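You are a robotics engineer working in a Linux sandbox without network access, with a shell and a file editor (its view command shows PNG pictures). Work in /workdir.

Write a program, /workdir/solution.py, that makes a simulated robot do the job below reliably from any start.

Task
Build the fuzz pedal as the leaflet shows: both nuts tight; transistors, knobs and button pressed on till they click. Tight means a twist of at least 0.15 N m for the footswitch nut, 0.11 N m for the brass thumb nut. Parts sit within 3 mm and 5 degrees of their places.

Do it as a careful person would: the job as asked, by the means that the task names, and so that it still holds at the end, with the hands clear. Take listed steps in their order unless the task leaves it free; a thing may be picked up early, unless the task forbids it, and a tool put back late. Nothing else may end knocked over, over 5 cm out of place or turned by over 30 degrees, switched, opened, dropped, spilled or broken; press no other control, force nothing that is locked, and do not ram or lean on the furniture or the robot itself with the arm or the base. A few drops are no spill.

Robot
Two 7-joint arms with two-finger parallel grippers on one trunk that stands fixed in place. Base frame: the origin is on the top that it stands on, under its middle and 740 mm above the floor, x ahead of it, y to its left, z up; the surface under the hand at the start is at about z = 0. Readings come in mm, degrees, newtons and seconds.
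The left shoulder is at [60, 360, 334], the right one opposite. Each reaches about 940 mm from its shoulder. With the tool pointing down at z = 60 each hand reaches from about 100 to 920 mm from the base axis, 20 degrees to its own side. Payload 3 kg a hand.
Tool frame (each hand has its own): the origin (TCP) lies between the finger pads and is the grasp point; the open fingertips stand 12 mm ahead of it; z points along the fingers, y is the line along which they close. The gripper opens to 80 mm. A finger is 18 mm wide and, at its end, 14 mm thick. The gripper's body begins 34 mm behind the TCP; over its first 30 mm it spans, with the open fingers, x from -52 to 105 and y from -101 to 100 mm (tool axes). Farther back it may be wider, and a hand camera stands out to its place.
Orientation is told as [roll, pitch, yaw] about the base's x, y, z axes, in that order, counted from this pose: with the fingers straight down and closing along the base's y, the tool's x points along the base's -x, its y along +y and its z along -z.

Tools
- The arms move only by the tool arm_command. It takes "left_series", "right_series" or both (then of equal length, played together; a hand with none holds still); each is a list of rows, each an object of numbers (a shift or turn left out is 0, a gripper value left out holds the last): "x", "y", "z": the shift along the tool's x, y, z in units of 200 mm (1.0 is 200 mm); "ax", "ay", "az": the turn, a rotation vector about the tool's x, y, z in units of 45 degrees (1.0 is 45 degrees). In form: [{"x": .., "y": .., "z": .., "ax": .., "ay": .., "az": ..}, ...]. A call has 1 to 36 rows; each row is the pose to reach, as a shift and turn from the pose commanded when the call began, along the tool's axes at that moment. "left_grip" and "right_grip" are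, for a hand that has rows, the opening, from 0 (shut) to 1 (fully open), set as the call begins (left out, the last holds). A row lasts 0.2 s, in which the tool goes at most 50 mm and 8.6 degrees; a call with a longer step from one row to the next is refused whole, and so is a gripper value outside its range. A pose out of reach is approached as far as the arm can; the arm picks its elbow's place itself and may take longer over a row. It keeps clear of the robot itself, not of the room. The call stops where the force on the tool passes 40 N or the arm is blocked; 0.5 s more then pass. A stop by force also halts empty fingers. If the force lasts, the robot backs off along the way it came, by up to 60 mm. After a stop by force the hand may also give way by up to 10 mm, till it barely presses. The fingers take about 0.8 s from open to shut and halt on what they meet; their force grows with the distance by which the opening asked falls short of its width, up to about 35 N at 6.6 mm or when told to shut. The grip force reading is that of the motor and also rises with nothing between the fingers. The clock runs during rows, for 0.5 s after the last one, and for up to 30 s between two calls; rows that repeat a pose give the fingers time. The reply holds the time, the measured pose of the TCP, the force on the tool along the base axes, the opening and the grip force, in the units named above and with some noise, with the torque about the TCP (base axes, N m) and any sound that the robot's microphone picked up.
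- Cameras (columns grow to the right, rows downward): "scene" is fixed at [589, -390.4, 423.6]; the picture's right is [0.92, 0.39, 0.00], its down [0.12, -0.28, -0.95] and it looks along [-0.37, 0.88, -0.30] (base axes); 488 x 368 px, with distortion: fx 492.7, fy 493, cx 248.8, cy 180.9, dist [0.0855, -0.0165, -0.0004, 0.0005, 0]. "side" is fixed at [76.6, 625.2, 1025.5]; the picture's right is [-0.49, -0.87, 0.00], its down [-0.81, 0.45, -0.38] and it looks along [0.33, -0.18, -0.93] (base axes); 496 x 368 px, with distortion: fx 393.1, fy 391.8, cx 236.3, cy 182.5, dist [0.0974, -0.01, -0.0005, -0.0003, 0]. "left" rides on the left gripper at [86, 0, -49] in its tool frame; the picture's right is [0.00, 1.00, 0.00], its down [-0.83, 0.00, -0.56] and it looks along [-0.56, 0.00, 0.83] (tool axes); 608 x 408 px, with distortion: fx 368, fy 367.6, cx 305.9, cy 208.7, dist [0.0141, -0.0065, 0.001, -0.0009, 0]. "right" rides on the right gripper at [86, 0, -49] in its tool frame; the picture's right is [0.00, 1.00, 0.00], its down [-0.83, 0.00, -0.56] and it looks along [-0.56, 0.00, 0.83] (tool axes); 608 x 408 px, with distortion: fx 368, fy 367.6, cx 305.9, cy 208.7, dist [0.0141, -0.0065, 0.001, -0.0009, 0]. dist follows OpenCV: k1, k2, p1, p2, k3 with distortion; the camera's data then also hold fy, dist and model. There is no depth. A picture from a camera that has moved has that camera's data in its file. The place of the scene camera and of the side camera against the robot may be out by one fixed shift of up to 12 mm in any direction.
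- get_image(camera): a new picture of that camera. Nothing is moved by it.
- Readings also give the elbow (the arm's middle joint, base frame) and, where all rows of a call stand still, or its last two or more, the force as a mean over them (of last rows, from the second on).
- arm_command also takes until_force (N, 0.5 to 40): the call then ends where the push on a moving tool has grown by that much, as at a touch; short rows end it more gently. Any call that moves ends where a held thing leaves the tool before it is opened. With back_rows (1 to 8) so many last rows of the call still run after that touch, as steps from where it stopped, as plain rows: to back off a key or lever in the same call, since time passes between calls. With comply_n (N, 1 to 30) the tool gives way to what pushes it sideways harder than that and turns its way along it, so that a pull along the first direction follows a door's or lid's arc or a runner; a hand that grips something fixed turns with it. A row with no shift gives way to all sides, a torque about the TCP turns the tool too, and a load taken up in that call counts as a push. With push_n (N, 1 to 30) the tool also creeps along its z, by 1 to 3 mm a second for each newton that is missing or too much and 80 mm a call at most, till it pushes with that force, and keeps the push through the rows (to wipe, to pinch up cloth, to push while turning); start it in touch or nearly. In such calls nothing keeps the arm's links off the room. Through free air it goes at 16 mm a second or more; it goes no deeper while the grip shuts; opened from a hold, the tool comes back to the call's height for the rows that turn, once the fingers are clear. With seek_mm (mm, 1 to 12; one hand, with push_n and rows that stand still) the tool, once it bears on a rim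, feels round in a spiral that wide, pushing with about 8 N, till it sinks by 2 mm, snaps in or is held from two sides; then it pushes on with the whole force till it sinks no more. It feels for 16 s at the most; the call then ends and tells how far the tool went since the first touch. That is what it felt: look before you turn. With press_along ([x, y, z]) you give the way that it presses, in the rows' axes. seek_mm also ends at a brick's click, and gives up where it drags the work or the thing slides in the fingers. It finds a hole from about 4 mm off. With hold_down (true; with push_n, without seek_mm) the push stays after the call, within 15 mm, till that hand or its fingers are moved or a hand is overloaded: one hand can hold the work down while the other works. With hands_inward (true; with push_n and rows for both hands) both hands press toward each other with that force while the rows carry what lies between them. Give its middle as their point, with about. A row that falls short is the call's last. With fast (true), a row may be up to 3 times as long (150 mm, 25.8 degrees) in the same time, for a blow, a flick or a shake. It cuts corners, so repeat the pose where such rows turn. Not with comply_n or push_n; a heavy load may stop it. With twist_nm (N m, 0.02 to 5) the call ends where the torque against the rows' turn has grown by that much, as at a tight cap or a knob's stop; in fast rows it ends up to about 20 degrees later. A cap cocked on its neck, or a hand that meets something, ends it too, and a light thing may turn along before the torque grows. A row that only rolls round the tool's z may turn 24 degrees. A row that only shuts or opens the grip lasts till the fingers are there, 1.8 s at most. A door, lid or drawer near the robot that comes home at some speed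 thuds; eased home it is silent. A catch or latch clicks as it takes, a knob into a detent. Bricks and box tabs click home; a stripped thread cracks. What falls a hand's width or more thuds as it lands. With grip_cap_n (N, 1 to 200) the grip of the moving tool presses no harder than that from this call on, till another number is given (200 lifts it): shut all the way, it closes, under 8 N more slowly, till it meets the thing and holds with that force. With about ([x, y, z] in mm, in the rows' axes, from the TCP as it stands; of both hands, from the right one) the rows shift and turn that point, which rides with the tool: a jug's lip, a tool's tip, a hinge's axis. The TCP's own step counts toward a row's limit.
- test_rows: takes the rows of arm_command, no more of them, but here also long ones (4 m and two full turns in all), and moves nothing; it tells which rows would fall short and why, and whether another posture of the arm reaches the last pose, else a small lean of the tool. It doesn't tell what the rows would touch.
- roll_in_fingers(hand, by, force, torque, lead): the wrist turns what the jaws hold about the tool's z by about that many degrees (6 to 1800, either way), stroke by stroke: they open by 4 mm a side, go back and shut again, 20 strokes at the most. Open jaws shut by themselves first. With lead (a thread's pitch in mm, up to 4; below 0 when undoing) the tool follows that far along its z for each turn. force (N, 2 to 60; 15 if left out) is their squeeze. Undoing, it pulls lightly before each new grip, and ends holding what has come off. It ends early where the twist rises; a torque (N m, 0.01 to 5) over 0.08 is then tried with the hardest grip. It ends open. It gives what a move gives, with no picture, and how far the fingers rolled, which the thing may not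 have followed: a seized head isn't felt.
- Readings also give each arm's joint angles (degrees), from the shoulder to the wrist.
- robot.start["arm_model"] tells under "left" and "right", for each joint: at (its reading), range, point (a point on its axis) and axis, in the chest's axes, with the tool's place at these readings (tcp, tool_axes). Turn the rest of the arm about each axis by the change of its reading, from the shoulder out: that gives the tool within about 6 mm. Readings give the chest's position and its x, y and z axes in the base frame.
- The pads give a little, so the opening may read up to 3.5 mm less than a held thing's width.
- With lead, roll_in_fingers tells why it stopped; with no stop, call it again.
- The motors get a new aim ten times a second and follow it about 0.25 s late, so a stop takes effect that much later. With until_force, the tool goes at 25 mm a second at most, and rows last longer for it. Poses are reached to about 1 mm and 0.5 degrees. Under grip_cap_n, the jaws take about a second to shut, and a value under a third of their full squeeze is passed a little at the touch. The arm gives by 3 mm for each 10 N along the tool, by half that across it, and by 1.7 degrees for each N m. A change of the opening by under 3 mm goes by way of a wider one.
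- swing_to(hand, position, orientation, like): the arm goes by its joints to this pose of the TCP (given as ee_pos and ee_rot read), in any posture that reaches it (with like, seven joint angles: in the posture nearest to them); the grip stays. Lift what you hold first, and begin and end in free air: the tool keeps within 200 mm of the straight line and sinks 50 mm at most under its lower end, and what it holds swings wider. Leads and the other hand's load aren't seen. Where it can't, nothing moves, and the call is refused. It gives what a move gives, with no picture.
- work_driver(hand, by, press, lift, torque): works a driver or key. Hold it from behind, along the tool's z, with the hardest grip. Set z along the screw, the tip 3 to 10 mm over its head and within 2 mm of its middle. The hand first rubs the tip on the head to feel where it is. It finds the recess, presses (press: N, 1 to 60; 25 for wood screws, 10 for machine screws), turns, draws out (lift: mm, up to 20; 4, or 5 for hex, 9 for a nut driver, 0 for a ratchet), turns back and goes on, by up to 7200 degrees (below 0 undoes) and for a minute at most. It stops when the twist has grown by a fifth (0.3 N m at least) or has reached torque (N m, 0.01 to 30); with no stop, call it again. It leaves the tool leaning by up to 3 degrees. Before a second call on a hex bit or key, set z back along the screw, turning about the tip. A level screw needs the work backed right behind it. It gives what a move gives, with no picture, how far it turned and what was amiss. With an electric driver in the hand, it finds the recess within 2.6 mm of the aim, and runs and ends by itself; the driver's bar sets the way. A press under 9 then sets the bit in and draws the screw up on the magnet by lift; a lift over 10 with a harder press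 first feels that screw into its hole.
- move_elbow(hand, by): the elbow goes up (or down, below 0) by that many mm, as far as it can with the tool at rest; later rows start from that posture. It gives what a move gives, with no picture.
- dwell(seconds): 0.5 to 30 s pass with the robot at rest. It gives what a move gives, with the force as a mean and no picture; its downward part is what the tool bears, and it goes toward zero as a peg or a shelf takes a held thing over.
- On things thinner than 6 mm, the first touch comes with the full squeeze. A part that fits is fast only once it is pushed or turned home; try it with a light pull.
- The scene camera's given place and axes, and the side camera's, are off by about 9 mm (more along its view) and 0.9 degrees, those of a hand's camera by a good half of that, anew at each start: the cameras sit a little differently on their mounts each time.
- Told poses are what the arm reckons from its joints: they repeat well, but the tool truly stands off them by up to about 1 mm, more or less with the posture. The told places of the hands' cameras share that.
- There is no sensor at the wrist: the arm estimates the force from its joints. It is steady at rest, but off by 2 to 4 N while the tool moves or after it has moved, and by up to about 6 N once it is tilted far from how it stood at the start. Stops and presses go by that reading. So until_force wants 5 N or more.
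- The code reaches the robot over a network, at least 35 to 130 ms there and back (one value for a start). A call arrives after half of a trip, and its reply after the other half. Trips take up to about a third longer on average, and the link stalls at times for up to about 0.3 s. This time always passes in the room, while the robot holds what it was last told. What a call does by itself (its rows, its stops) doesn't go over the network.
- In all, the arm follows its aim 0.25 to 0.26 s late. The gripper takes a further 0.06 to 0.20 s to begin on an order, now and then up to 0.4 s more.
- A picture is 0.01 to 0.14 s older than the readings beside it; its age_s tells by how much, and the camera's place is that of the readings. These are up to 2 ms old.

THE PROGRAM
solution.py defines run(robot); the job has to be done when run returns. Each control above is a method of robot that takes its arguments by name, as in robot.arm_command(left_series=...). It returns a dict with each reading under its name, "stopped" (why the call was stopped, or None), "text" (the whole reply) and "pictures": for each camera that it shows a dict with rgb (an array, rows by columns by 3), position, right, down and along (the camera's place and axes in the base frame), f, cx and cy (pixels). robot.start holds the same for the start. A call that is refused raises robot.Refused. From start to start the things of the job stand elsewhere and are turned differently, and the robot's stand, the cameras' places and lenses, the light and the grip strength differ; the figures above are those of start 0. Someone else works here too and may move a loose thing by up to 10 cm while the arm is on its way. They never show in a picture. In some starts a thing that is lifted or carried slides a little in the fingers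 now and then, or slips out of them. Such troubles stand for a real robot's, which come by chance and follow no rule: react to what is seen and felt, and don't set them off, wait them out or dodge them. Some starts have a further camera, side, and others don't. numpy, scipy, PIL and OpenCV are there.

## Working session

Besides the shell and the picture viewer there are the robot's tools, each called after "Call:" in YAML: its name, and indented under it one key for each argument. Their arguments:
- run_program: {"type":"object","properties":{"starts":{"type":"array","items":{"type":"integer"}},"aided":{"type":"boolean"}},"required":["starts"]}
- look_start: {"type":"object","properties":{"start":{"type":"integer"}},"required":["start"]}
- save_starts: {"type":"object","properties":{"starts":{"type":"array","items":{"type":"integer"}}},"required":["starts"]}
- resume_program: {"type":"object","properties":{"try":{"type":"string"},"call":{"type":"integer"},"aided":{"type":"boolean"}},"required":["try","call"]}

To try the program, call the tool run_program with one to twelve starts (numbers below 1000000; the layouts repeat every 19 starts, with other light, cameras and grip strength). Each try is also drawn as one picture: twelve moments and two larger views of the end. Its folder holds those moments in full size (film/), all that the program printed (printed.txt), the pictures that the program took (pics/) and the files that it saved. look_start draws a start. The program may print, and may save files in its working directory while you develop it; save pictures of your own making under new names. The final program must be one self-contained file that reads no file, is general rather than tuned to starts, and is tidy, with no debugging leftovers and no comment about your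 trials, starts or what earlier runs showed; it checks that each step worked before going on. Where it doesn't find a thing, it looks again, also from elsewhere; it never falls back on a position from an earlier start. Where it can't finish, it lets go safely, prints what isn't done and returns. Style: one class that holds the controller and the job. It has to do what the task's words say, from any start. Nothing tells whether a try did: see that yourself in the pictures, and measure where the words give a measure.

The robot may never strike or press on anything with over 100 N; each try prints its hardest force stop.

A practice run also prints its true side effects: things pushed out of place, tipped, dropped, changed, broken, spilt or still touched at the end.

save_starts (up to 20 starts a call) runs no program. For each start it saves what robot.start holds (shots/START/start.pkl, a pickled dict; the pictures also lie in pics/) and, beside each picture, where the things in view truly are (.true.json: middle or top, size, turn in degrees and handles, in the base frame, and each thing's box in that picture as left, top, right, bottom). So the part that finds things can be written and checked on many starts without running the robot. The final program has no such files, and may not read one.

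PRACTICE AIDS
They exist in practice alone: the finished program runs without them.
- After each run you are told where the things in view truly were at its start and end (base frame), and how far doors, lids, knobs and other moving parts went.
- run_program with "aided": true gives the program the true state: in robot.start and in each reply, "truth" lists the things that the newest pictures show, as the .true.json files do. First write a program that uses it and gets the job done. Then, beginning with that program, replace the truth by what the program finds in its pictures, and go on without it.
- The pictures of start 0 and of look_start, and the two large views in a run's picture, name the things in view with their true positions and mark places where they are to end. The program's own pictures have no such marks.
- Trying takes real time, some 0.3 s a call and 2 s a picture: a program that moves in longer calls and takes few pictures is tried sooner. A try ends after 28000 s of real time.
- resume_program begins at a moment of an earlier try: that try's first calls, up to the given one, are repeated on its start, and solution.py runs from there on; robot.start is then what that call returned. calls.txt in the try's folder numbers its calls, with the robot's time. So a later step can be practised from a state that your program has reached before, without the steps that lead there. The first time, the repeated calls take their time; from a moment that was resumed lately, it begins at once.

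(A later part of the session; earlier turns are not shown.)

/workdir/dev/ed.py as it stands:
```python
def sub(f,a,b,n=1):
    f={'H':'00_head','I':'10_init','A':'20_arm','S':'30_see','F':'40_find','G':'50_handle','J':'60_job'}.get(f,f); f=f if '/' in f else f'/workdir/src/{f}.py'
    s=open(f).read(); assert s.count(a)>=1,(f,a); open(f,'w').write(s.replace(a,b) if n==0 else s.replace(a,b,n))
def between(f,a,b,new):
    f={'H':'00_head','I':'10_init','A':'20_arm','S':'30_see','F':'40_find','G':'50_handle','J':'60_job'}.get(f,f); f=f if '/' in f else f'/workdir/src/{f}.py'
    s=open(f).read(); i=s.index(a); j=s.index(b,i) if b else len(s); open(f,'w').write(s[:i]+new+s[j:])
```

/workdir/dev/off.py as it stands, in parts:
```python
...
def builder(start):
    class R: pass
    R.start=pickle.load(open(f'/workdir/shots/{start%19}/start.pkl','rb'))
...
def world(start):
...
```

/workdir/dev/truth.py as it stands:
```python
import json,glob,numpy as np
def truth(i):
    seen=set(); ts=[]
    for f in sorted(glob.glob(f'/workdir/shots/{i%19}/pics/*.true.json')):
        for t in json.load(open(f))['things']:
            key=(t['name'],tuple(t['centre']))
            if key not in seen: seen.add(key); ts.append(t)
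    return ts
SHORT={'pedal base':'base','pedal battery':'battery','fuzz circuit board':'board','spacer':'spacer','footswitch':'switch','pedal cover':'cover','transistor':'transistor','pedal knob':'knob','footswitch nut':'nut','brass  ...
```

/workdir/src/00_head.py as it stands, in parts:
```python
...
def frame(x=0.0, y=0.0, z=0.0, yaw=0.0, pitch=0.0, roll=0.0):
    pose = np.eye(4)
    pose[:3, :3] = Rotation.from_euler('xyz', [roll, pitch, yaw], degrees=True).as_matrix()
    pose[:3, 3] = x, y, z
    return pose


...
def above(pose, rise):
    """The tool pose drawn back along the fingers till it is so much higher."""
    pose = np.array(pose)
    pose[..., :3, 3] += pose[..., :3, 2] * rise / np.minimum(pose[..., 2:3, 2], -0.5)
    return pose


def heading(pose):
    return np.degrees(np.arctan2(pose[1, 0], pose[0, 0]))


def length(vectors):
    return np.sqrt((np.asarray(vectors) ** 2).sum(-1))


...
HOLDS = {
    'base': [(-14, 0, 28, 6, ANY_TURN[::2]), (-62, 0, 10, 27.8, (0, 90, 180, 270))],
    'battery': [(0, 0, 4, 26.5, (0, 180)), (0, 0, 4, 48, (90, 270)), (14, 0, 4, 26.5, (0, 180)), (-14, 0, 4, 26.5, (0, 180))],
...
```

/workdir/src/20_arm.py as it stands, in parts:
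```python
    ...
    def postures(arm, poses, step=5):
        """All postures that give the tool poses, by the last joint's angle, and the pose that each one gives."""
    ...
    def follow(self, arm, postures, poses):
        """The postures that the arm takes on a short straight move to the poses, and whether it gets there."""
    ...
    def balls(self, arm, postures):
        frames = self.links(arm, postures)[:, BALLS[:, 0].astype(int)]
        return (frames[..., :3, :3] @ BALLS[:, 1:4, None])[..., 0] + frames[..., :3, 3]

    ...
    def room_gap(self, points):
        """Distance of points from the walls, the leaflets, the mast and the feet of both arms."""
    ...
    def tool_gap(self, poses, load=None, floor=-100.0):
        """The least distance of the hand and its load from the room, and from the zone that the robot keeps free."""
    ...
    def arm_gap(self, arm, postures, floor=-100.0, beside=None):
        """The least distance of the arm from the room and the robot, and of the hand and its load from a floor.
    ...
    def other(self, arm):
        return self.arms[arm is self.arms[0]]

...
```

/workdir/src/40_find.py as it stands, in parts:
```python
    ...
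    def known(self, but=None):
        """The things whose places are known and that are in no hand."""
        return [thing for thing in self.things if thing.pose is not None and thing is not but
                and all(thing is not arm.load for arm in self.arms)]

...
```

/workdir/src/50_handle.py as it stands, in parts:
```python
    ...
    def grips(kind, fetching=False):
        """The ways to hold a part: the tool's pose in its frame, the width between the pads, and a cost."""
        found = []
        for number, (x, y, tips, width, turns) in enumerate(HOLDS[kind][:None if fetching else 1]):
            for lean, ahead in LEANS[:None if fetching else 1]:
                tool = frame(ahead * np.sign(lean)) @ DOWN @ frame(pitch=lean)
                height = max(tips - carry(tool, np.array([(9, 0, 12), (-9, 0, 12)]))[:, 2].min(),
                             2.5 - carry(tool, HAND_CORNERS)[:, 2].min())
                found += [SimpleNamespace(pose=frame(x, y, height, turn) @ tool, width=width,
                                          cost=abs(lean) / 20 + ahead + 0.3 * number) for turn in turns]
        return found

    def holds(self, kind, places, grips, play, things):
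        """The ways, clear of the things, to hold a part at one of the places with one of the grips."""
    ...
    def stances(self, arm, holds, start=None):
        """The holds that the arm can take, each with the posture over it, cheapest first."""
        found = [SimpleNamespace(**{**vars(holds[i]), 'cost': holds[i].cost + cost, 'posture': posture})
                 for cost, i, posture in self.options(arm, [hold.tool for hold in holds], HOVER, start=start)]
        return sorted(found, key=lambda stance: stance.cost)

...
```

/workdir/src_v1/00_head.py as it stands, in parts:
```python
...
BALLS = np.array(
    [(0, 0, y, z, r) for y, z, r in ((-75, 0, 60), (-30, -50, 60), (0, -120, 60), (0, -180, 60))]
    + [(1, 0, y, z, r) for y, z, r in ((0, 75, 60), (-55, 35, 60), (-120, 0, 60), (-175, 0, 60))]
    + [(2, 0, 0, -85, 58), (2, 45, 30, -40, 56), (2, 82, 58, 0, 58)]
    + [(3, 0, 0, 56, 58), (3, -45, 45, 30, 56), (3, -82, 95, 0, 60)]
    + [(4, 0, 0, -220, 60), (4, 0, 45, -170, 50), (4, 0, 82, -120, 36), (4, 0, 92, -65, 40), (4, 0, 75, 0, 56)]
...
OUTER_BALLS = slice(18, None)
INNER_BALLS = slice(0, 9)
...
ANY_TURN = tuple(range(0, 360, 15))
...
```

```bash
        self.out.append(f'\n   shift {t.kind} {t.pose[:2,3].round()} {heading(t.pose):.0f} -> {s[0].place[:2,3].round()} {heading(s[0].place):.0f} {arm.name} c{self.last.cost:.0f} lean {np.degrees(np.arccos(-g[2,2])):.0f} at {g[:3,3].round()}\n  '); self.put(t,s[0].place)
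    def find_missing(self): pass
    def recover(self):
        for a in self.arms:
            if a.load: t,a.load=a.load,None; self.put(t,t.origin)
    def do_step(self,step):
        if step is STEPS[0]: self.lay_out()
        arm=self.fetch(step); t=arm.load; host=self.host(step); S=self.placings(arm,[host.pose@step.seat])
        if not S: raise RuntimeError('no stance')
        ex=''
        if step.way=='screw':
            S=sorted(S[:8],key=lambda e:e.cost-np.ptp(self.roll_room(arm,e.posture,e.tool))/40); ex=f'/{np.ptp(self.roll_room(arm,S[0].posture,S[0].tool))}'
        self.reach(arm,self.vantage(arm,S[0].posture,host)); v=self.blank(arm); v.tool=arm.pose; n=len(self.outline(v,host)[0])
        arm.q=S[0].posture; arm.load=None; t.seat=host.seat@step.seat; self.put(host,host.pose); self.out.append(f'{arm.name[0]}{self.last.cost:.0f}{ex}'+(f'[see{n}]' if n<80 else ''))
for s in map(int,sys.argv[1:]) if sys.argv[1:] else range(19):
    b=world(s); b.__class__=Mock; b.out=[]; t0=time.time()
    for a in b.arms: a.q=a.parked
    for step in STEPS:
        if not [t for t in b.things if t.kind==step.kind and t.seat is None]: b.out.append('MISSING'); continue
        for a in b.arms: a.refused.clear()
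        ATTEMPTS=2
        if b.persist(b.do_step,step):
            t=[t for t in b.things if t.kind==step.kind and t.seat is None][0]; b.out.append(f'FAILED {t.pose[:2,3]}'); t.seat=b.host(step).seat@step.seat; b.put(b.things[0],b.things[0].pose)
    print(s,*b.out,f'({time.time()-t0:.0f}s)',flush=True)
E
python3 - <<'E'
exec(open('/workdir/dev/ed.py').read())
f='/workdir/dev/off.py'
between(f,"def world(start)","SEATS=",'''def world(start):
    b=builder(start); T=truth(start); s=start%19; b.things=[]
    for d in sorted(glob.glob('/workdir/runs/02[78]_start*/survey.pkl')):
        if int(d.split('start')[1].split('/')[0])%19==s:
            T=T+[t for t in pickle.load(open(d,'rb'))['truth'] if not any(u['name']==t['name'] and length(np.subtract(u['centre'],t['centre']))<8 for u in T)]
    b.wall={2:648,17:648,0:848,18:848}.get(s,548)
    for t in T:
        if t['name']=='pedal leaflet': b.leaflet=frame(*t['centre'][:2],0,t['yaw']+90)@frame(-96.5)
        if t['name'] in KIND: b.things.append(SimpleNamespace(kind=KIND[t['name']],pose=frame(t['centre'][0],t['centre'][1],0,t['yaw']+90),seat=None,near=None))
    b.things.sort(key=lambda t:t.kind!='base'); b.things[0].seat=np.eye(4)
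    b.things+=[SimpleNamespace(kind=k,pose=frame(x,b.wall-684),seat=None) for k,x in zip(STRANGERS,(235,300,365,436))]
    if s==0: b.leaflet=frame(513,568,0,1)
    for a in b.arms: a.calibrated=True
    return b
''')
E
grep -h room runs/032_start59/trace.txt; (python3 dev/t5.py 0 1 2 3 4 5 6 7 8 > /tmp/a.txt 2>&1 &  python3 dev/t5.py 9 10 11 12 13 14 15 16 17 18 > /tmp/b.txt 2>&1; wait); cat /tmp/a.txt /tmp/b.txt | cut -c1-220
```

```text
[9s #7 p1] room 653.00 [526. 267.  -1.] 1.25
[182s #69 p29] room 648.50 [528.  270.5   0. ] 3.57
0 
   shift base [224. 680.] -89 -> [170. 673.] -29 left c4 lean 0 at [-62.   0.  22.]
   l5 
   shift board [267. 398.] -142 -> [365. 403.] -29 left c8 lean 40 at [10. 14. 35.]
   l5 l5 
   shift transistor [296. 226.] -36 -> [275. 583.] 16 left c6 lean 20 at [ 0.  0. 21.]
   (tilt20 z200) l8 l4 l4 
   shift footswitch [213. 314.] -54 -> [290. 598.] -29 left c10 lean 40 at [ 0.  0. 43.]
   l5 l4[see4] l6/230 l4/280 
   shift knob [212. 530.] 81 -> [320. 658.] 1 left c8 lean 20 at [ 0.  0. 17.]
   l4 
   shift knob [261. 510.] -104 -> [320. 643.] -134 left c6 lean 18 at [ 0.  0. 17.]
   l6 
   shift button [171. 532.] 96 -> [320. 688.] 16 left c11 lean 40 at [ 0.  0. 17.]
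   l4 (23s)
1 r5 r1 r3 r3 r3 
   shift spacer [97. 52.] -145 -> [380. 103.] 135 right c7 lean 34 at [ 0.  0. 20.]
   r1 
   shift footswitch [495. -82.] -39 -> [200. 103.] -15 right c3 lean 0 at [ 0.  0. 40.]
   r2 r2 r3/280 (tilt28 z218) 
   shift footswitch nut [494. 486.] 89 -> [260.  88.] 90 left c7 lean 18 at [ 0.  0. 17.]
   r4/280 r4 r7 r2 (12s)
Traceback (most recent call last):
  File "<string>", line 1536, in persist
  File "/workdir/dev/t5.py", line 28, in do_step
    arm=self.fetch(step); t=arm.load; host=self.host(step); S=self.placings(arm,[host.pose@step.seat])
  File "<string>", line 1504, in fetch
RuntimeError: the cover is out of reach

During handling of the above exception, another exception occurred:

Traceback (most recent call last):
  File "/workdir/dev/t5.py", line 42, in <module>
    if b.persist(b.do_step,step):
       ~~~~~~~~~^^^^^^^^^^^^^^^^
  File "<string>", line 1538, in persist
AttributeError: type object 'R' has no attribute 'Refused'
Traceback (most recent call last):
  File "<string>", line 1536, in persist
  File "/workdir/dev/t5.py", line 28, in do_step
    arm=self.fetch(step); t=arm.load; host=self.host(step); S=self.placings(arm,[host.pose@step.seat])
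  File "<string>", line 1504, in fetch
RuntimeError: the battery is out of reach

During handling of the above exception, another exception occurred:

Traceback (most recent call last):
  File "/workdir/dev/t5.py", line 42, in <module>
    if b.persist(b.do_step,step):
       ~~~~~~~~~^^^^^^^^^^^^^^^^
  File "<string>", line 1538, in persist
AttributeError: type object 'R' has no attribute 'Refused'
```

```bash
cd /workdir; python3 - <<'E'
exec(open('/workdir/dev/ed.py').read())
f='/workdir/dev/off.py'
sub(f,"class R: pass","class R: Refused=KeyError",0)
sub(f,"    if s==0: b.leaflet=frame(513,568,0,1)\n","    if s==0: b.leaflet=frame(513,568,0,1)\n    if s==2: b.leaflet=frame(525,270.5,0,0)\n")
sub('G',"cost=abs(lean) / 20 + ahead + 0.3 * number)","cost=(abs(lean) + abs(x)) / 20 + ahead + 0.3 * number)")
sub('H',"(-14, 0, 28, 6, ANY_TURN[::2])","(-14, 0, 30, 6, ANY_TURN[::2])")
E
cat > dev/all5.sh <<'E'
cd /workdir; (python3 dev/t5.py 0 1 2 3 4 5 6 7 8 > /tmp/a.txt 2>&1 &  python3 dev/t5.py 9 10 11 12 13 14 15 16 17 18 > /tmp/b.txt 2>&1; wait); cat /tmp/a.txt /tmp/b.txt | python3 -c "
import sys,re
s=sys.stdin.read(); s=re.sub(r'\s*\n\s+',' | ',s); s=re.sub(r' +',' ',s).replace('[ ','[').replace('. ',' ').replace('.]',']'); s=re.sub(r' lean (\d+) at \[(\S+) \S+ \S+\]',r' L\1@\2',s); print(s.replace('| |','|').replace('shift ',''))"
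E
bash dev/all5.sh
```

```text
0 | base [224 680] -89 -> [170 673] -29 left c6 L0@-14 | l5 | board [267 398] -142 -> [365 403] -29 left c9 L40@10 | l6 l5 | transistor [296 226] -36 -> [275 583] 16 left c6 L20@0 | (tilt20 z200) l8 l4 l4 | footswitch [213 314] -54 -> [290 598] -29 left c10 L40@0 | l5 l6[see4] l6/230 l4/280 | knob [212 530] 81 -> [320 658] 1 left c8 L20@0 | l4 | knob [261 510] -104 -> [320 643] -134 left c6 L18@0 | l6 | button [171 532] 96 -> [320 688] 16 left c11 L40@0 | l4 (26s)
1 r5 r2 r3 r3 r3 | spacer [97 52] -145 -> [380 103] 135 right c7 L34@0 | r1 | footswitch [495 -82] -39 -> [200 103] -15 right c3 L0@0 | r2 r4 r3/280 (tilt28 z218) | footswitch nut [494 486] 89 -> [260 88] 90 left c7 L18@0 | r4/280 r4 r7 r2 (16s)
2 | battery [438 264] 179 -> [395 53] 4 left c7 L0@0 | r4 | board [319 403] 23 -> [320 383] 4 right c5 L18@10 | r5 | transistor [209 416] 154 -> [380 98] 139 right c7 L34@0 | r3 | transistor [496 196] 19 -> [275 263] 19 right c5 L18@0 | r3 r2 r3 r3 | SETBACK the cover is out of reach | SETBACK the cover is out of reach | FAILED [459 393] l9/250 | footswitch nut [444 525] 102 -> [245 83] 64 left c3 L0@0 | r4/280 | knob [183 267] 172 -> [350 278] -101 right c5 L18@0 | r2 | SETBACK the knob is out of reach | SETBACK the knob is out of reach | FAILED [135 436] | button [349 531] 82 -> [245 83] 64 left c5 L0@0 | r3 (27s)
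3 | battery [435 274] 119 -> [320 118] -178 right c4 L0@0 | r3 r4 r3 | transistor [473 194] 10 -> [335 298] 17 right c4 L18@0 | r3 r2 r2 r5 (tilt16 z172) | cover [378 411] -65 -> [320 58] 152 right c6 L18@22 | r4 r3/280 r2/280 | knob [248 457] 126 -> [305 118] 122 right c6 L34@0 | r2 | knob [97 189] 140 -> [245 118] 122 right c4 L18@0 | r2 | button [195 306] -58 -> [350 118] -88 right c9 L20@0 | r2 (18s)
4 r7 r5 r3 r3 r2 | spacer [195 294] 161 -> [395 163] -133 right c4 L18@0 | r2 r2 l7[see3] | thumb nut [251 396] -21 -> [395 163] 17 right c5 L20@0 | r3/280 (tilt1 z221) r3/280 r2 r2 r2 (14s)
5 | base [412 138] 178 -> [335 133] -152 right c3 L0@-14 | r2 r3 r3 l6 l3 l4 l3 r5 r3/280 | footswitch nut [199 395] 165 -> [380 253] -122 right c6 L18@0 | r3/260 r2 (tilt1 z223) l8 r3 (16s)
6 l4 l2 r4 | transistor [499 -97] -11 -> [410 43] -45 right c5 L18@0 | r3 r2 r2 r2 r4[see32] r3/230 | footswitch nut [98 219] 109 -> [320 73] 105 right c6 L18@0 | r3/280 l4 (tilt6 z223) l3 r3 (14s)
7 | base [396 163] 15 -> [395 133] 75 right c4 L0@-14 | r3 r3 r3 r3 r2 r4 r2 r4[see27] r3/280 | footswitch nut [89 228] 140 -> [335 -2] 120 right c8 L34@0 | r3/280 r1 | knob [175 314] 160 -> [335 238] -75 right c8 L34@0 | r2 l4 (17s)
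8 r4 r3 r2 r3 r2 r2 r5 | cover [317 283] -5 -> [335 28] 145 right c5 L0@-22 | r3[see27] r3/280 | SETBACK the footswitch nut is out of reach | SETBACK the footswitch nut is out of reach | FAILED [141 195] r3 | SETBACK the knob is out of reach | SETBACK the knob is out of reach | FAILED [116 245] l8 (13s)
9 | SETBACK the battery is out of reach | SETBACK the battery is out of reach | FAILED [421 -17] | SETBACK the board is out of reach | SETBACK the board is out of reach | FAILED [310 127] l10 l8 | SETBACK the spacer is out of reach | SETBACK the spacer is out of reach | FAILED [191 178] | SETBACK the spacer is out of reach | SETBACK the spacer is out of reach | FAILED [257 31] | SETBACK the footswitch is out of reach | SETBACK the footswitch is out of reach | FAILED [206 -71] | SETBACK the cover is out of reach | SETBACK the cover is out of reach | FAILED [356 280] | SETBACK the thumb nut is out of reach | SETBACK the thumb nut is out of reach | FAILED [238 218] | SETBACK the footswitch nut is out of reach | SETBACK the footswitch nut is out of reach | FAILED [217 359] | SETBACK the knob is out of reach | SETBACK the knob is out of reach | FAILED [363 187] | knob [69 172] 140 -> [410 328] 83 right c6 L18@0 | l6 | SETBACK the button is out of reach | SETBACK the button is out of reach | FAILED [415 166] (170s)
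10 | base [188 167] -25 -> [185 163] 5 right c3 L0@-14 | r3 r4 r3 r4 r2 r2 r2 r4 | thumb nut [404 458] 72 -> [335 148] 20 left c5 L0@0 | r4/280 (tilt5 z206) r4/270 r2 | knob [494 389] -37 -> [290 88] 140 left c6 L0@0 | r3 | button [412 377] 73 -> [215 13] -130 right c3 L18@0 | r3 (19s)
11 r5 r2 r3 | transistor [41 68] -134 -> [320 103] 142 right c7 L34@0 | r3 r4 | spacer [164 294] 160 -> [305 88] 157 right c16 L34@-4 | r2 r4 | cover [357 361] 69 -> [290 28] -173 right c4 L0@-22 | r4[see31] (tilt10 z224) | thumb nut [442 469] 108 -> [305 88] 82 left c5 L0@0 | r4/280 (tilt57 z267) | footswitch nut [318 487] 121 -> [380 283] -128 left c10 L34@0 | r4/280 r3 | knob [484 127] 12 -> [335 103] 112 right c4 L18@0 | r2 | button [209 374] 171 -> [320 283] -98 right c4 L18@0 | r2 (21s)
12 r4 r3 r3 r3 r2 r2 r2 r4 | thumb nut [300 414] 120 -> [320 283] -99 right c3 L18@0 | r3/260 (tilt29 z186) | footswitch nut [370 487] 110 -> [275 103] 111 left c8 L18@0 | r4/280 r2 r3 | button [168 347] 179 -> [260 103] 126 right c22 L34@-7 | r2 (14s)
13 | SETBACK the battery is out of reach | SETBACK the battery is out of reach | FAILED [168 268] r4 r3 r3 r3 r3 r2 r4[see29] r3/260 r3/260 r2 l5 (tilt16 z102) | button [328 401] 86 -> [305 268] -107 right c5 L18@0 | r2 (22s)
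14 r4 | board [174 58] -59 -> [305 13] 8 right c2 L0@10 | r2 r3 r3 r2 | spacer [142 212] 129 -> [410 88] 128 right c3 L18@0 | r2 r3 r6[see31] | SETBACK the thumb nut is out of reach | SETBACK the thumb nut is out of reach | FAILED [567 449] l8/280 NOWAY | SETBACK the arm found no way | (tilt16 z225) l4 | SETBACK the knob is out of reach | SETBACK the knob is out of reach | FAILED [194 446] | SETBACK the button is out of reach | SETBACK the button is out of reach | FAILED [496 230] (16s)
15 r5 | board [185 264] -81 -> [365 103] -1 right c3 L0@10 | r5 r3 r4 r2 r2 r3 r4[see28] r2/280 r2/280 r2 | knob [233 418] 148 -> [380 268] -106 right c5 L18@0 | r2 (tilt6 z206) | button [384 455] 93 -> [230 103] 29 left c6 L0@0 | r3 (15s)
16 | base [122 129] 74 -> [215 88] 104 right c4 L0@-14 | r2 r3 r3 r4 r3 r3 r3 | SETBACK the cover is out of reach | SETBACK the cover is out of reach | FAILED [359 478] (tilt24 z102) | thumb nut [421 408] -109 -> [275 193] 44 right c4 L20@0 | r3/280 r3/260 r2 | knob [428 351] 59 -> [275 193] -166 right c3 L18@0 | r2 r2 (20s)
17 (tilt26 z102) | battery [111 216] 168 -> [350 128] -21 right c8 L18@0 | r2 | board [148 551] -144 -> [305 143] -171 left c24 L55@9 | r5 r3 | SETBACK the transistor is out of reach | SETBACK the transistor is out of reach | FAILED [157 294] r2 r3 | footswitch [410 362] -51 -> [290 158] -81 right c4 L18@0 | r2 r5 l9/260 | SETBACK the footswitch nut is out of reach | SETBACK the footswitch nut is out of reach | FAILED [161 409] | knob [266 539] -36 -> [320 158] -66 left c7 L20@0 | r3 | knob [256 465] 116 -> [335 158] 129 right c6 L34@0 | r2 | button [435 434] 16 -> [305 158] 99 left c7 L0@0 | r3 (21s)
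18 | base [461 733] 0 -> [350 718] 0 left c4 L0@-14 | battery [350 322] 3 -> [350 583] 0 left c4 L20@0 | l4 | board [180 375] 100 -> [365 613] 0 left c21 L55@12 | l4 | transistor [187 265] -41 -> [365 643] -60 left c10 L40@0 | l4 | transistor [264 483] 15 -> [410 613] -30 left c7 L40@0 | l3 l4 | spacer [268 323] 179 -> [380 583] -135 left c8 L34@0 | l3 l5 | cover [140 627] 12 -> [305 568] 0 left c7 L20@22 | l7[see27] l5/270 | footswitch nut [282 364] 27 -> [215 643] 75 left c7 L20@0 | l4/280 l2 l3 l3 (25s)
```

```bash
cd /workdir; cat > dev/why.py <<'E'
exec(open('/workdir/dev/off.py').read())
def why(s,xy,alone=True):
    b=world(s); t=min(b.things,key=lambda t:length(t.pose[:2,3]-xy))
    for a in b.arms: a.q=a.parked
    H=b.holds(t.kind,[t.pose],b.grips(t.kind,True),10,[] if alone else b.known(t)); T=np.array([h.tool for h in H]); tg=b.tool_gap(T)
    Hn=b.holds(t.kind,[t.pose],b.grips(t.kind,True),10,b.known(t))
    print(s,t.kind,t.pose[:2,3],'holds',len(H),'with things',len(Hn),'best tool gap',tg.max().round(1),(tg>12).sum(),(tg>2).sum(), 'stances',[len(b.stances(a,H)) for a in b.arms],[len(b.stances(a,Hn)) for a in b.arms])
    rows=[]
    for a in b.arms:
        ok=np.flatnonzero(tg>0)
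        if not len(ok): continue
        q,i=b.postures(a,T[ok],5)
        if not len(q): continue
        g=b.arm_gap(a,q); balls=b.balls(a,q); r=BALLS[:,4]; limb=(BALLS[:,0]>0)&(BALLS[:,0]<7)
        for k in np.argsort(-g)[:2]:
            h=H[ok[i[k]]]; room=(np.minimum(b.room_gap(balls[k,limb]),balls[k,limb,2]-45)-r[limb])
            self_=(length(balls[k,OUTER_BALLS][:,None]-balls[k,INNER_BALLS])-r[OUTER_BALLS,None]-r[INNER_BALLS]-8)
            ob=b.balls(b.other(a),b.other(a).parked)[0]; oth=length(balls[k,4:,None]-ob)-r[4:,None]-r-5
            hi,ok2=b.follow(a,q[k],above(h.tool,72))
            print('   ',a.name,f'gap {g[k]:.0f} tool {tg[ok[i[k]]]:.0f} room {room.min():.0f}#{room.argmin()+4} self {self_.min():.0f} other {oth.min():.0f} up {ok2[0]} {b.arm_gap(a,hi)[0]:.0f}',np.degrees(q[k]).round(),'lean',np.degrees(np.arcsin(h.grip.pose[2,0])).round(),'yaw',heading(h.tool).round(),h.grip.pose[:3,3].round())
for s,xy in [(2,(459,393)),(2,(135,436)),(8,(141,195)),(8,(116,245)),(9,(370,455)),(13,(168,268)),(14,(567,449)),(14,(194,446)),(14,(496,230)),(16,(359,478)),(17,(157,294)),(17,(161,409))]: why(s,xy)
E
python3 dev/why.py | sed 's/  */ /g'
```

```text
2 cover [459. 393.] holds 108 with things 104 best tool gap 12.5 1 59 stances [0, 0] [0, 0]
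 left gap 10 tool 10 room 67#22 self 171 other 416 up False 43 [ -52. 23. 39. -152. 15. 167. -161.] lean -18.0 yaw -93.0 [72. 0. 34.]
 left gap 10 tool 10 room 67#22 self 141 other 387 up True 43 [ -65. 29. 45. -153. -13. 167. -141.] lean -18.0 yaw -93.0 [72. 0. 34.]
 right gap 10 tool 10 room 67#22 self 387 other 158 up True 43 [ 55. 60. 6. -74. 8. 150. 9.] lean -18.0 yaw -93.0 [72. 0. 34.]
 right gap 10 tool 10 room 55#10 self 387 other 96 up True 42 [ 88. 72. -44. -70. 70. 132. -16.] lean -18.0 yaw -93.0 [72. 0. 34.]
2 knob [135. 436.] holds 216 with things 206 best tool gap 20.8 17 27 stances [0, 0] [0, 0]
 left gap 1 tool 16 room 1#22 self 23 other 526 up True -7 [ -6. 26. 32. -165. -19. 129. -26.] lean 55.0 yaw -148.0 [ 3. 0. 19.]
 left gap 1 tool 17 room 1#22 self 24 other 484 up True 61 [-121. -24. 153. -166. 40. 125. -61.] lean 55.0 yaw -178.0 [ 7. 0. 19.]
8 footswitch nut [141. 195.] holds 216 with things 98 best tool gap 84.0 78 97 stances [28, 40] [1, 0]
 left gap 39 tool 39 room 54#22 self 46 other 292 up False -32 [-107. 18. 19. -167. -130. 172. -126.] lean 0.0 yaw -58.0 [ 0. 0. 14.]
 left gap 39 tool 39 room 54#22 self 46 other 292 up False -50 [ 73. -18. -161. -167. -130. 172. -126.] lean 0.0 yaw -58.0 [ 0. 0. 14.]
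 right gap 49 tool 50 room 49#22 self 271 other 90 up True 57 [-137. -43. -151. -123. -80. 169. 94.] lean -18.0 yaw -88.0 [ 0. 0. 17.]
 right gap 49 tool 50 room 49#22 self 270 other 91 up True 58 [ 53. 40. 19. -124. -70. 176. 89.] lean -18.0 yaw -88.0 [ 0. 0. 17.]
8 knob [116. 245.] holds 216 with things 124 best tool gap 29.1 27 34 stances [0, 13] [0, 3]
 left gap 3 tool 3 room 26#22 self 8 other 286 up True 24 [ -14. -86. -121. -166. -84. 83. 19.] lean 40.0 yaw 89.0 [ 0. 0. 18.]
 left gap 2 tool 2 room 26#22 self 10 other 326 up True 53 [ 77. -18. -142. -171. -49. 137. -26.] lean 40.0 yaw 149.0 [ 0. 0. 18.]
 right gap 25 tool 25 room 34#22 self 291 other 67 up True 53 [-137. -50. -145. -126. -10. 191. -1.] lean -34.0 yaw -61.0 [-7. 0. 18.]
 right gap 25 tool 25 room 34#22 self 305 other 67 up True 53 [-137. -50. -142. -127. 6. 191. -16.] lean -34.0 yaw -61.0 [-7. 0. 18.]
9 base [362. 454.] holds 144 with things 127 best tool gap 87.8 62 72 stances [23, 25] [20, 16]
 left gap 62 tool 62 room 63#4 self 123 other 445 up False 54 [ -30. 25. 19. -151. -124. 192. -16.] lean -18.0 yaw -97.0 [-14. 0. 44.]
 left gap 62 tool 62 room 77#22 self 123 other 444 up False 57 [ 149. -25. -158. -149. -132. 192. -6.] lean -18.0 yaw -97.0 [-14. 0. 44.]
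 right gap 61 tool 76 room 61#22 self 389 other 87 up True 108 [ 67. 76. 1. -45. 38. 140. -26.] lean -34.0 yaw -67.0 [-14. -4. 45.]
 right gap 61 tool 88 room 61#22 self 383 other 100 up True 62 [-132. -77. -145. -59. -46. 159. 49.] lean -34.0 yaw -97.0 [-18. -6. 45.]
13 battery [168. 268.] holds 72 with things 39 best tool gap 43.3 16 23 stances [2, 9] [1, 5]
 left gap 24 tool 24 room 27#22 self 25 other 298 up True 56 [ 53. -26. -131. -171. -23. 146. -11.] lean 40.0 yaw 96.0 [-14. 0. 19.]
 left gap 24 tool 24 room 27#22 self 25 other 298 up False 56 [-127. 26. 49. -171. -23. 146. -11.] lean 40.0 yaw 96.0 [-14. 0. 19.]
 right gap 26 tool 26 room 35#22 self 321 other 85 up True 58 [-139. -53. -150. -106. -126. 178. 129.] lean -34.0 yaw -84.0 [-21. 0. 19.]
 right gap 26 tool 26 room 35#22 self 317 other 85 up True 61 [-135. -51. -154. -104. -132. 181. 139.] lean -34.0 yaw -84.0 [-21. 0. 19.]
14 thumb nut [567. 449.] holds 216 with things 198 best tool gap 7.1 0 3 stances [0, 0] [0, 0]
 left gap 6 tool 6 room 26#22 self 267 other 501 up True 6 [ -15. 34. 20. -130. -32. 159. 24.] lean 0.0 yaw 144.0 [ 0. 0. 14.]
 left gap 6 tool 6 room 26#22 self 259 other 450 up True 6 [ 159. -35. -154. -129. -39. 157. 29.] lean 0.0 yaw 144.0 [ 0. 0. 14.]
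14 knob [194. 446.] holds 216 with things 193 best tool gap 25.0 5 19 stances [0, 0] [0, 0]
 left gap 9 tool 16 room 26#22 self 9 other 367 up True 41 [ 114. -34. -129. -172. -35. 147. 4.] lean 40.0 yaw 158.0 [ 0. 0. 18.]
 left gap 9 tool 16 room 26#22 self 9 other 367 up True 41 [ -66. 34. 51. -172. -35. 147. 4.] lean 40.0 yaw 158.0 [ 0. 0. 18.]
 right gap 1 tool 8 room 1#22 self 391 other 74 up True 73 [ 44. 91. 58. -56. -6. 139. 134.] lean 55.0 yaw 143.0 [ 7. 0. 19.]
 right gap 1 tool 8 room 1#22 self 391 other 74 up True 53 [-136. -91. -122. -56. -6. 139. 134.] lean 55.0 yaw 143.0 [ 7. 0. 19.]
14 button [496. 230.] holds 216 with things 130 best tool gap 37.1 37 46 stances [8, 25] [2, 2]
 left gap 33 tool 33 room 34#22 self 226 other 343 up True 16 [ 115. -38. -137. -133. 130. 176. 129.] lean -34.0 yaw -156.0 [-7. 0. 17.]
 left gap 33 tool 33 room 34#22 self 226 other 343 up True 16 [ -65. 38. 43. -133. 130. 176. 129.] lean -34.0 yaw -156.0 [-7. 0. 17.]
 right gap 34 tool 36 room 34#22 self 360 other 193 up True 87 [-106. -55. 158. -94. -37. 164. 134.] lean -34.0 yaw -171.0 [-7. 0. 17.]
 right gap 34 tool 36 room 34#22 self 360 other 193 up True 87 [ 74. 55. -22. -94. -37. 164. 134.] lean -34.0 yaw -171.0 [-7. 0. 17.]
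16 cover [359. 478.] holds 108 with things 108 best tool gap -28.7 0 0 stances [0, 0] [0, 0]
17 transistor [157. 294.] holds 432 with things 168 best tool gap 24.0 38 62 stances [0, 14] [0, 0]
 left gap 3 tool 22 room 3#22 self 38 other 468 up True 75 [ 2. 23. -22. -164. 8. 129. -56.] lean 55.0 yaw 160.0 [ 7. 0. 21.]
 left gap 3 tool 18 room 3#22 self 34 other 469 up True 75 [ 2. 23. -22. -164. 8. 130. -56.] lean 55.0 yaw 160.0 [ 3. 0. 21.]
 right gap 19 tool 19 room 33#22 self 355 other 58 up True 51 [-147. -61. -136. -107. -12. 161. -31.] lean -34.0 yaw -35.0 [-7. 0. 17.]
 right gap 19 tool 19 room 33#22 self 344 other 58 up False 47 [-157. -72. -126. -104. -43. 154. -11.] lean -34.0 yaw -35.0 [-7. 0. 17.]
17 footswitch nut [161. 409.] holds 216 with things 98 best tool gap 25.8 22 32 stances [0, 0] [0, 0]
 left gap 1 tool 25 room 1#22 self 33 other 560 up True -26 [ 50. 22. -13. -164. 2. 131. -51.] lean 55.0 yaw -141.0 [ 7. 0. 19.]
 left gap 1 tool 21 room 1#22 self 29 other 549 up True -16 [ 25. 21. 6. -165. -11. 130. -41.] lean 55.0 yaw -141.0 [ 3. 0. 19.]
 right gap 12 tool 12 room 34#22 self 388 other 25 up True 57 [-122. -85. -137. -41. -12. 111. -56.] lean -34.0 yaw -6.0 [-7. 0. 17.]
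 right gap 12 tool 12 room 34#22 self 388 other 19 up True 56 [-116. -81. -152. -41. 6. 112. -61.] lean -34.0 yaw -6.0 [-7. 0. 17.]
```

```bash
cd /workdir; ls; ls src dev; wc -l src/*.py dev/*.py; cat dev/mk.sh; cat dev/all5.sh
```

```text
__pycache__
dev
pics
runs
shots
solution.py
src
src_v1
start0
dev:
all5.sh
ba.py
balls.py
dev0.py
e1.py
e10.py
e11.py
e12.py
e13.py
e14.py
e15.py
e2.py
e3.py
e4.py
e5.py
e6.py
e7.py
e8.py
e9.py
ed.py
full.py
geo.py
kin0.py
lib0.py
mk.sh
moved.py
off.py
p.sh
prof.py
sheet.py
show.py
t1.py
t10.py
t11.py
t12.py
t13.py
t14.py
t15.py
t16.py
t17.py
t18.py
t19.py
t2.py
t3.py
t4.py
t5.py
t6.py
t7.py
t8.py
t9.py
truth.py
why.py

src:
00_head.py
10_init.py
20_arm.py
30_see.py
40_find.py
50_handle.py
60_job.py
   187 src/00_head.py
    24 src/10_init.py
   351 src/20_arm.py
   228 src/30_see.py
   283 src/40_find.py
   273 src/50_handle.py
   216 src/60_job.py
    33 dev/ba.py
    16 dev/balls.py
    51 dev/dev0.py
    17 dev/e1.py
    15 dev/e10.py
    44 dev/e11.py
    14 dev/e12.py
    15 dev/e13.py
     5 dev/e14.py
     6 dev/e15.py
    37 dev/e2.py
    27 dev/e3.py
    28 dev/e4.py
    37 dev/e5.py
    20 dev/e6.py
    24 dev/e7.py
    26 dev/e8.py
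    16 dev/e9.py
     6 dev/ed.py
     6 dev/full.py
   111 dev/geo.py
    29 dev/kin0.py
    41 dev/lib0.py
     6 dev/moved.py
    61 dev/off.py
     7 dev/prof.py
    11 dev/sheet.py
     8 dev/show.py
    18 dev/t1.py
     7 dev/t10.py
     6 dev/t11.py
     4 dev/t12.py
    14 dev/t13.py
    14 dev/t14.py
    23 dev/t15.py
    40 dev/t16.py
    14 dev/t17.py
     9 dev/t18.py
    11 dev/t19.py
    13 dev/t2.py
    19 dev/t3.py
     8 dev/t4.py
    44 dev/t5.py
    15 dev/t6.py
     7 dev/t7.py
     7 dev/t8.py
     7 dev/t9.py
     9 dev/truth.py
    21 dev/why.py
  2589 total
#!/bin/bash
cd /workdir; cat src/*.py dev/dev0.py "$@" > solution.py; python3 -m py_compile solution.py && wc -l solution.py
cd /workdir; (python3 dev/t5.py 0 1 2 3 4 5 6 7 8 > /tmp/a.txt 2>&1 &  python3 dev/t5.py 9 10 11 12 13 14 15 16 17 18 > /tmp/b.txt 2>&1; wait); cat /tmp/a.txt /tmp/b.txt | python3 -c "
import sys,re
s=sys.stdin.read(); s=re.sub(r'\s*\n\s+',' | ',s); s=re.sub(r' +',' ',s).replace('[ ','[').replace('. ',' ').replace('.]',']'); s=re.sub(r' lean (\d+) at \[(\S+) \S+ \S+\]',r' L\1@\2',s); print(s.replace('| |','|').replace('shift ',''))"
```

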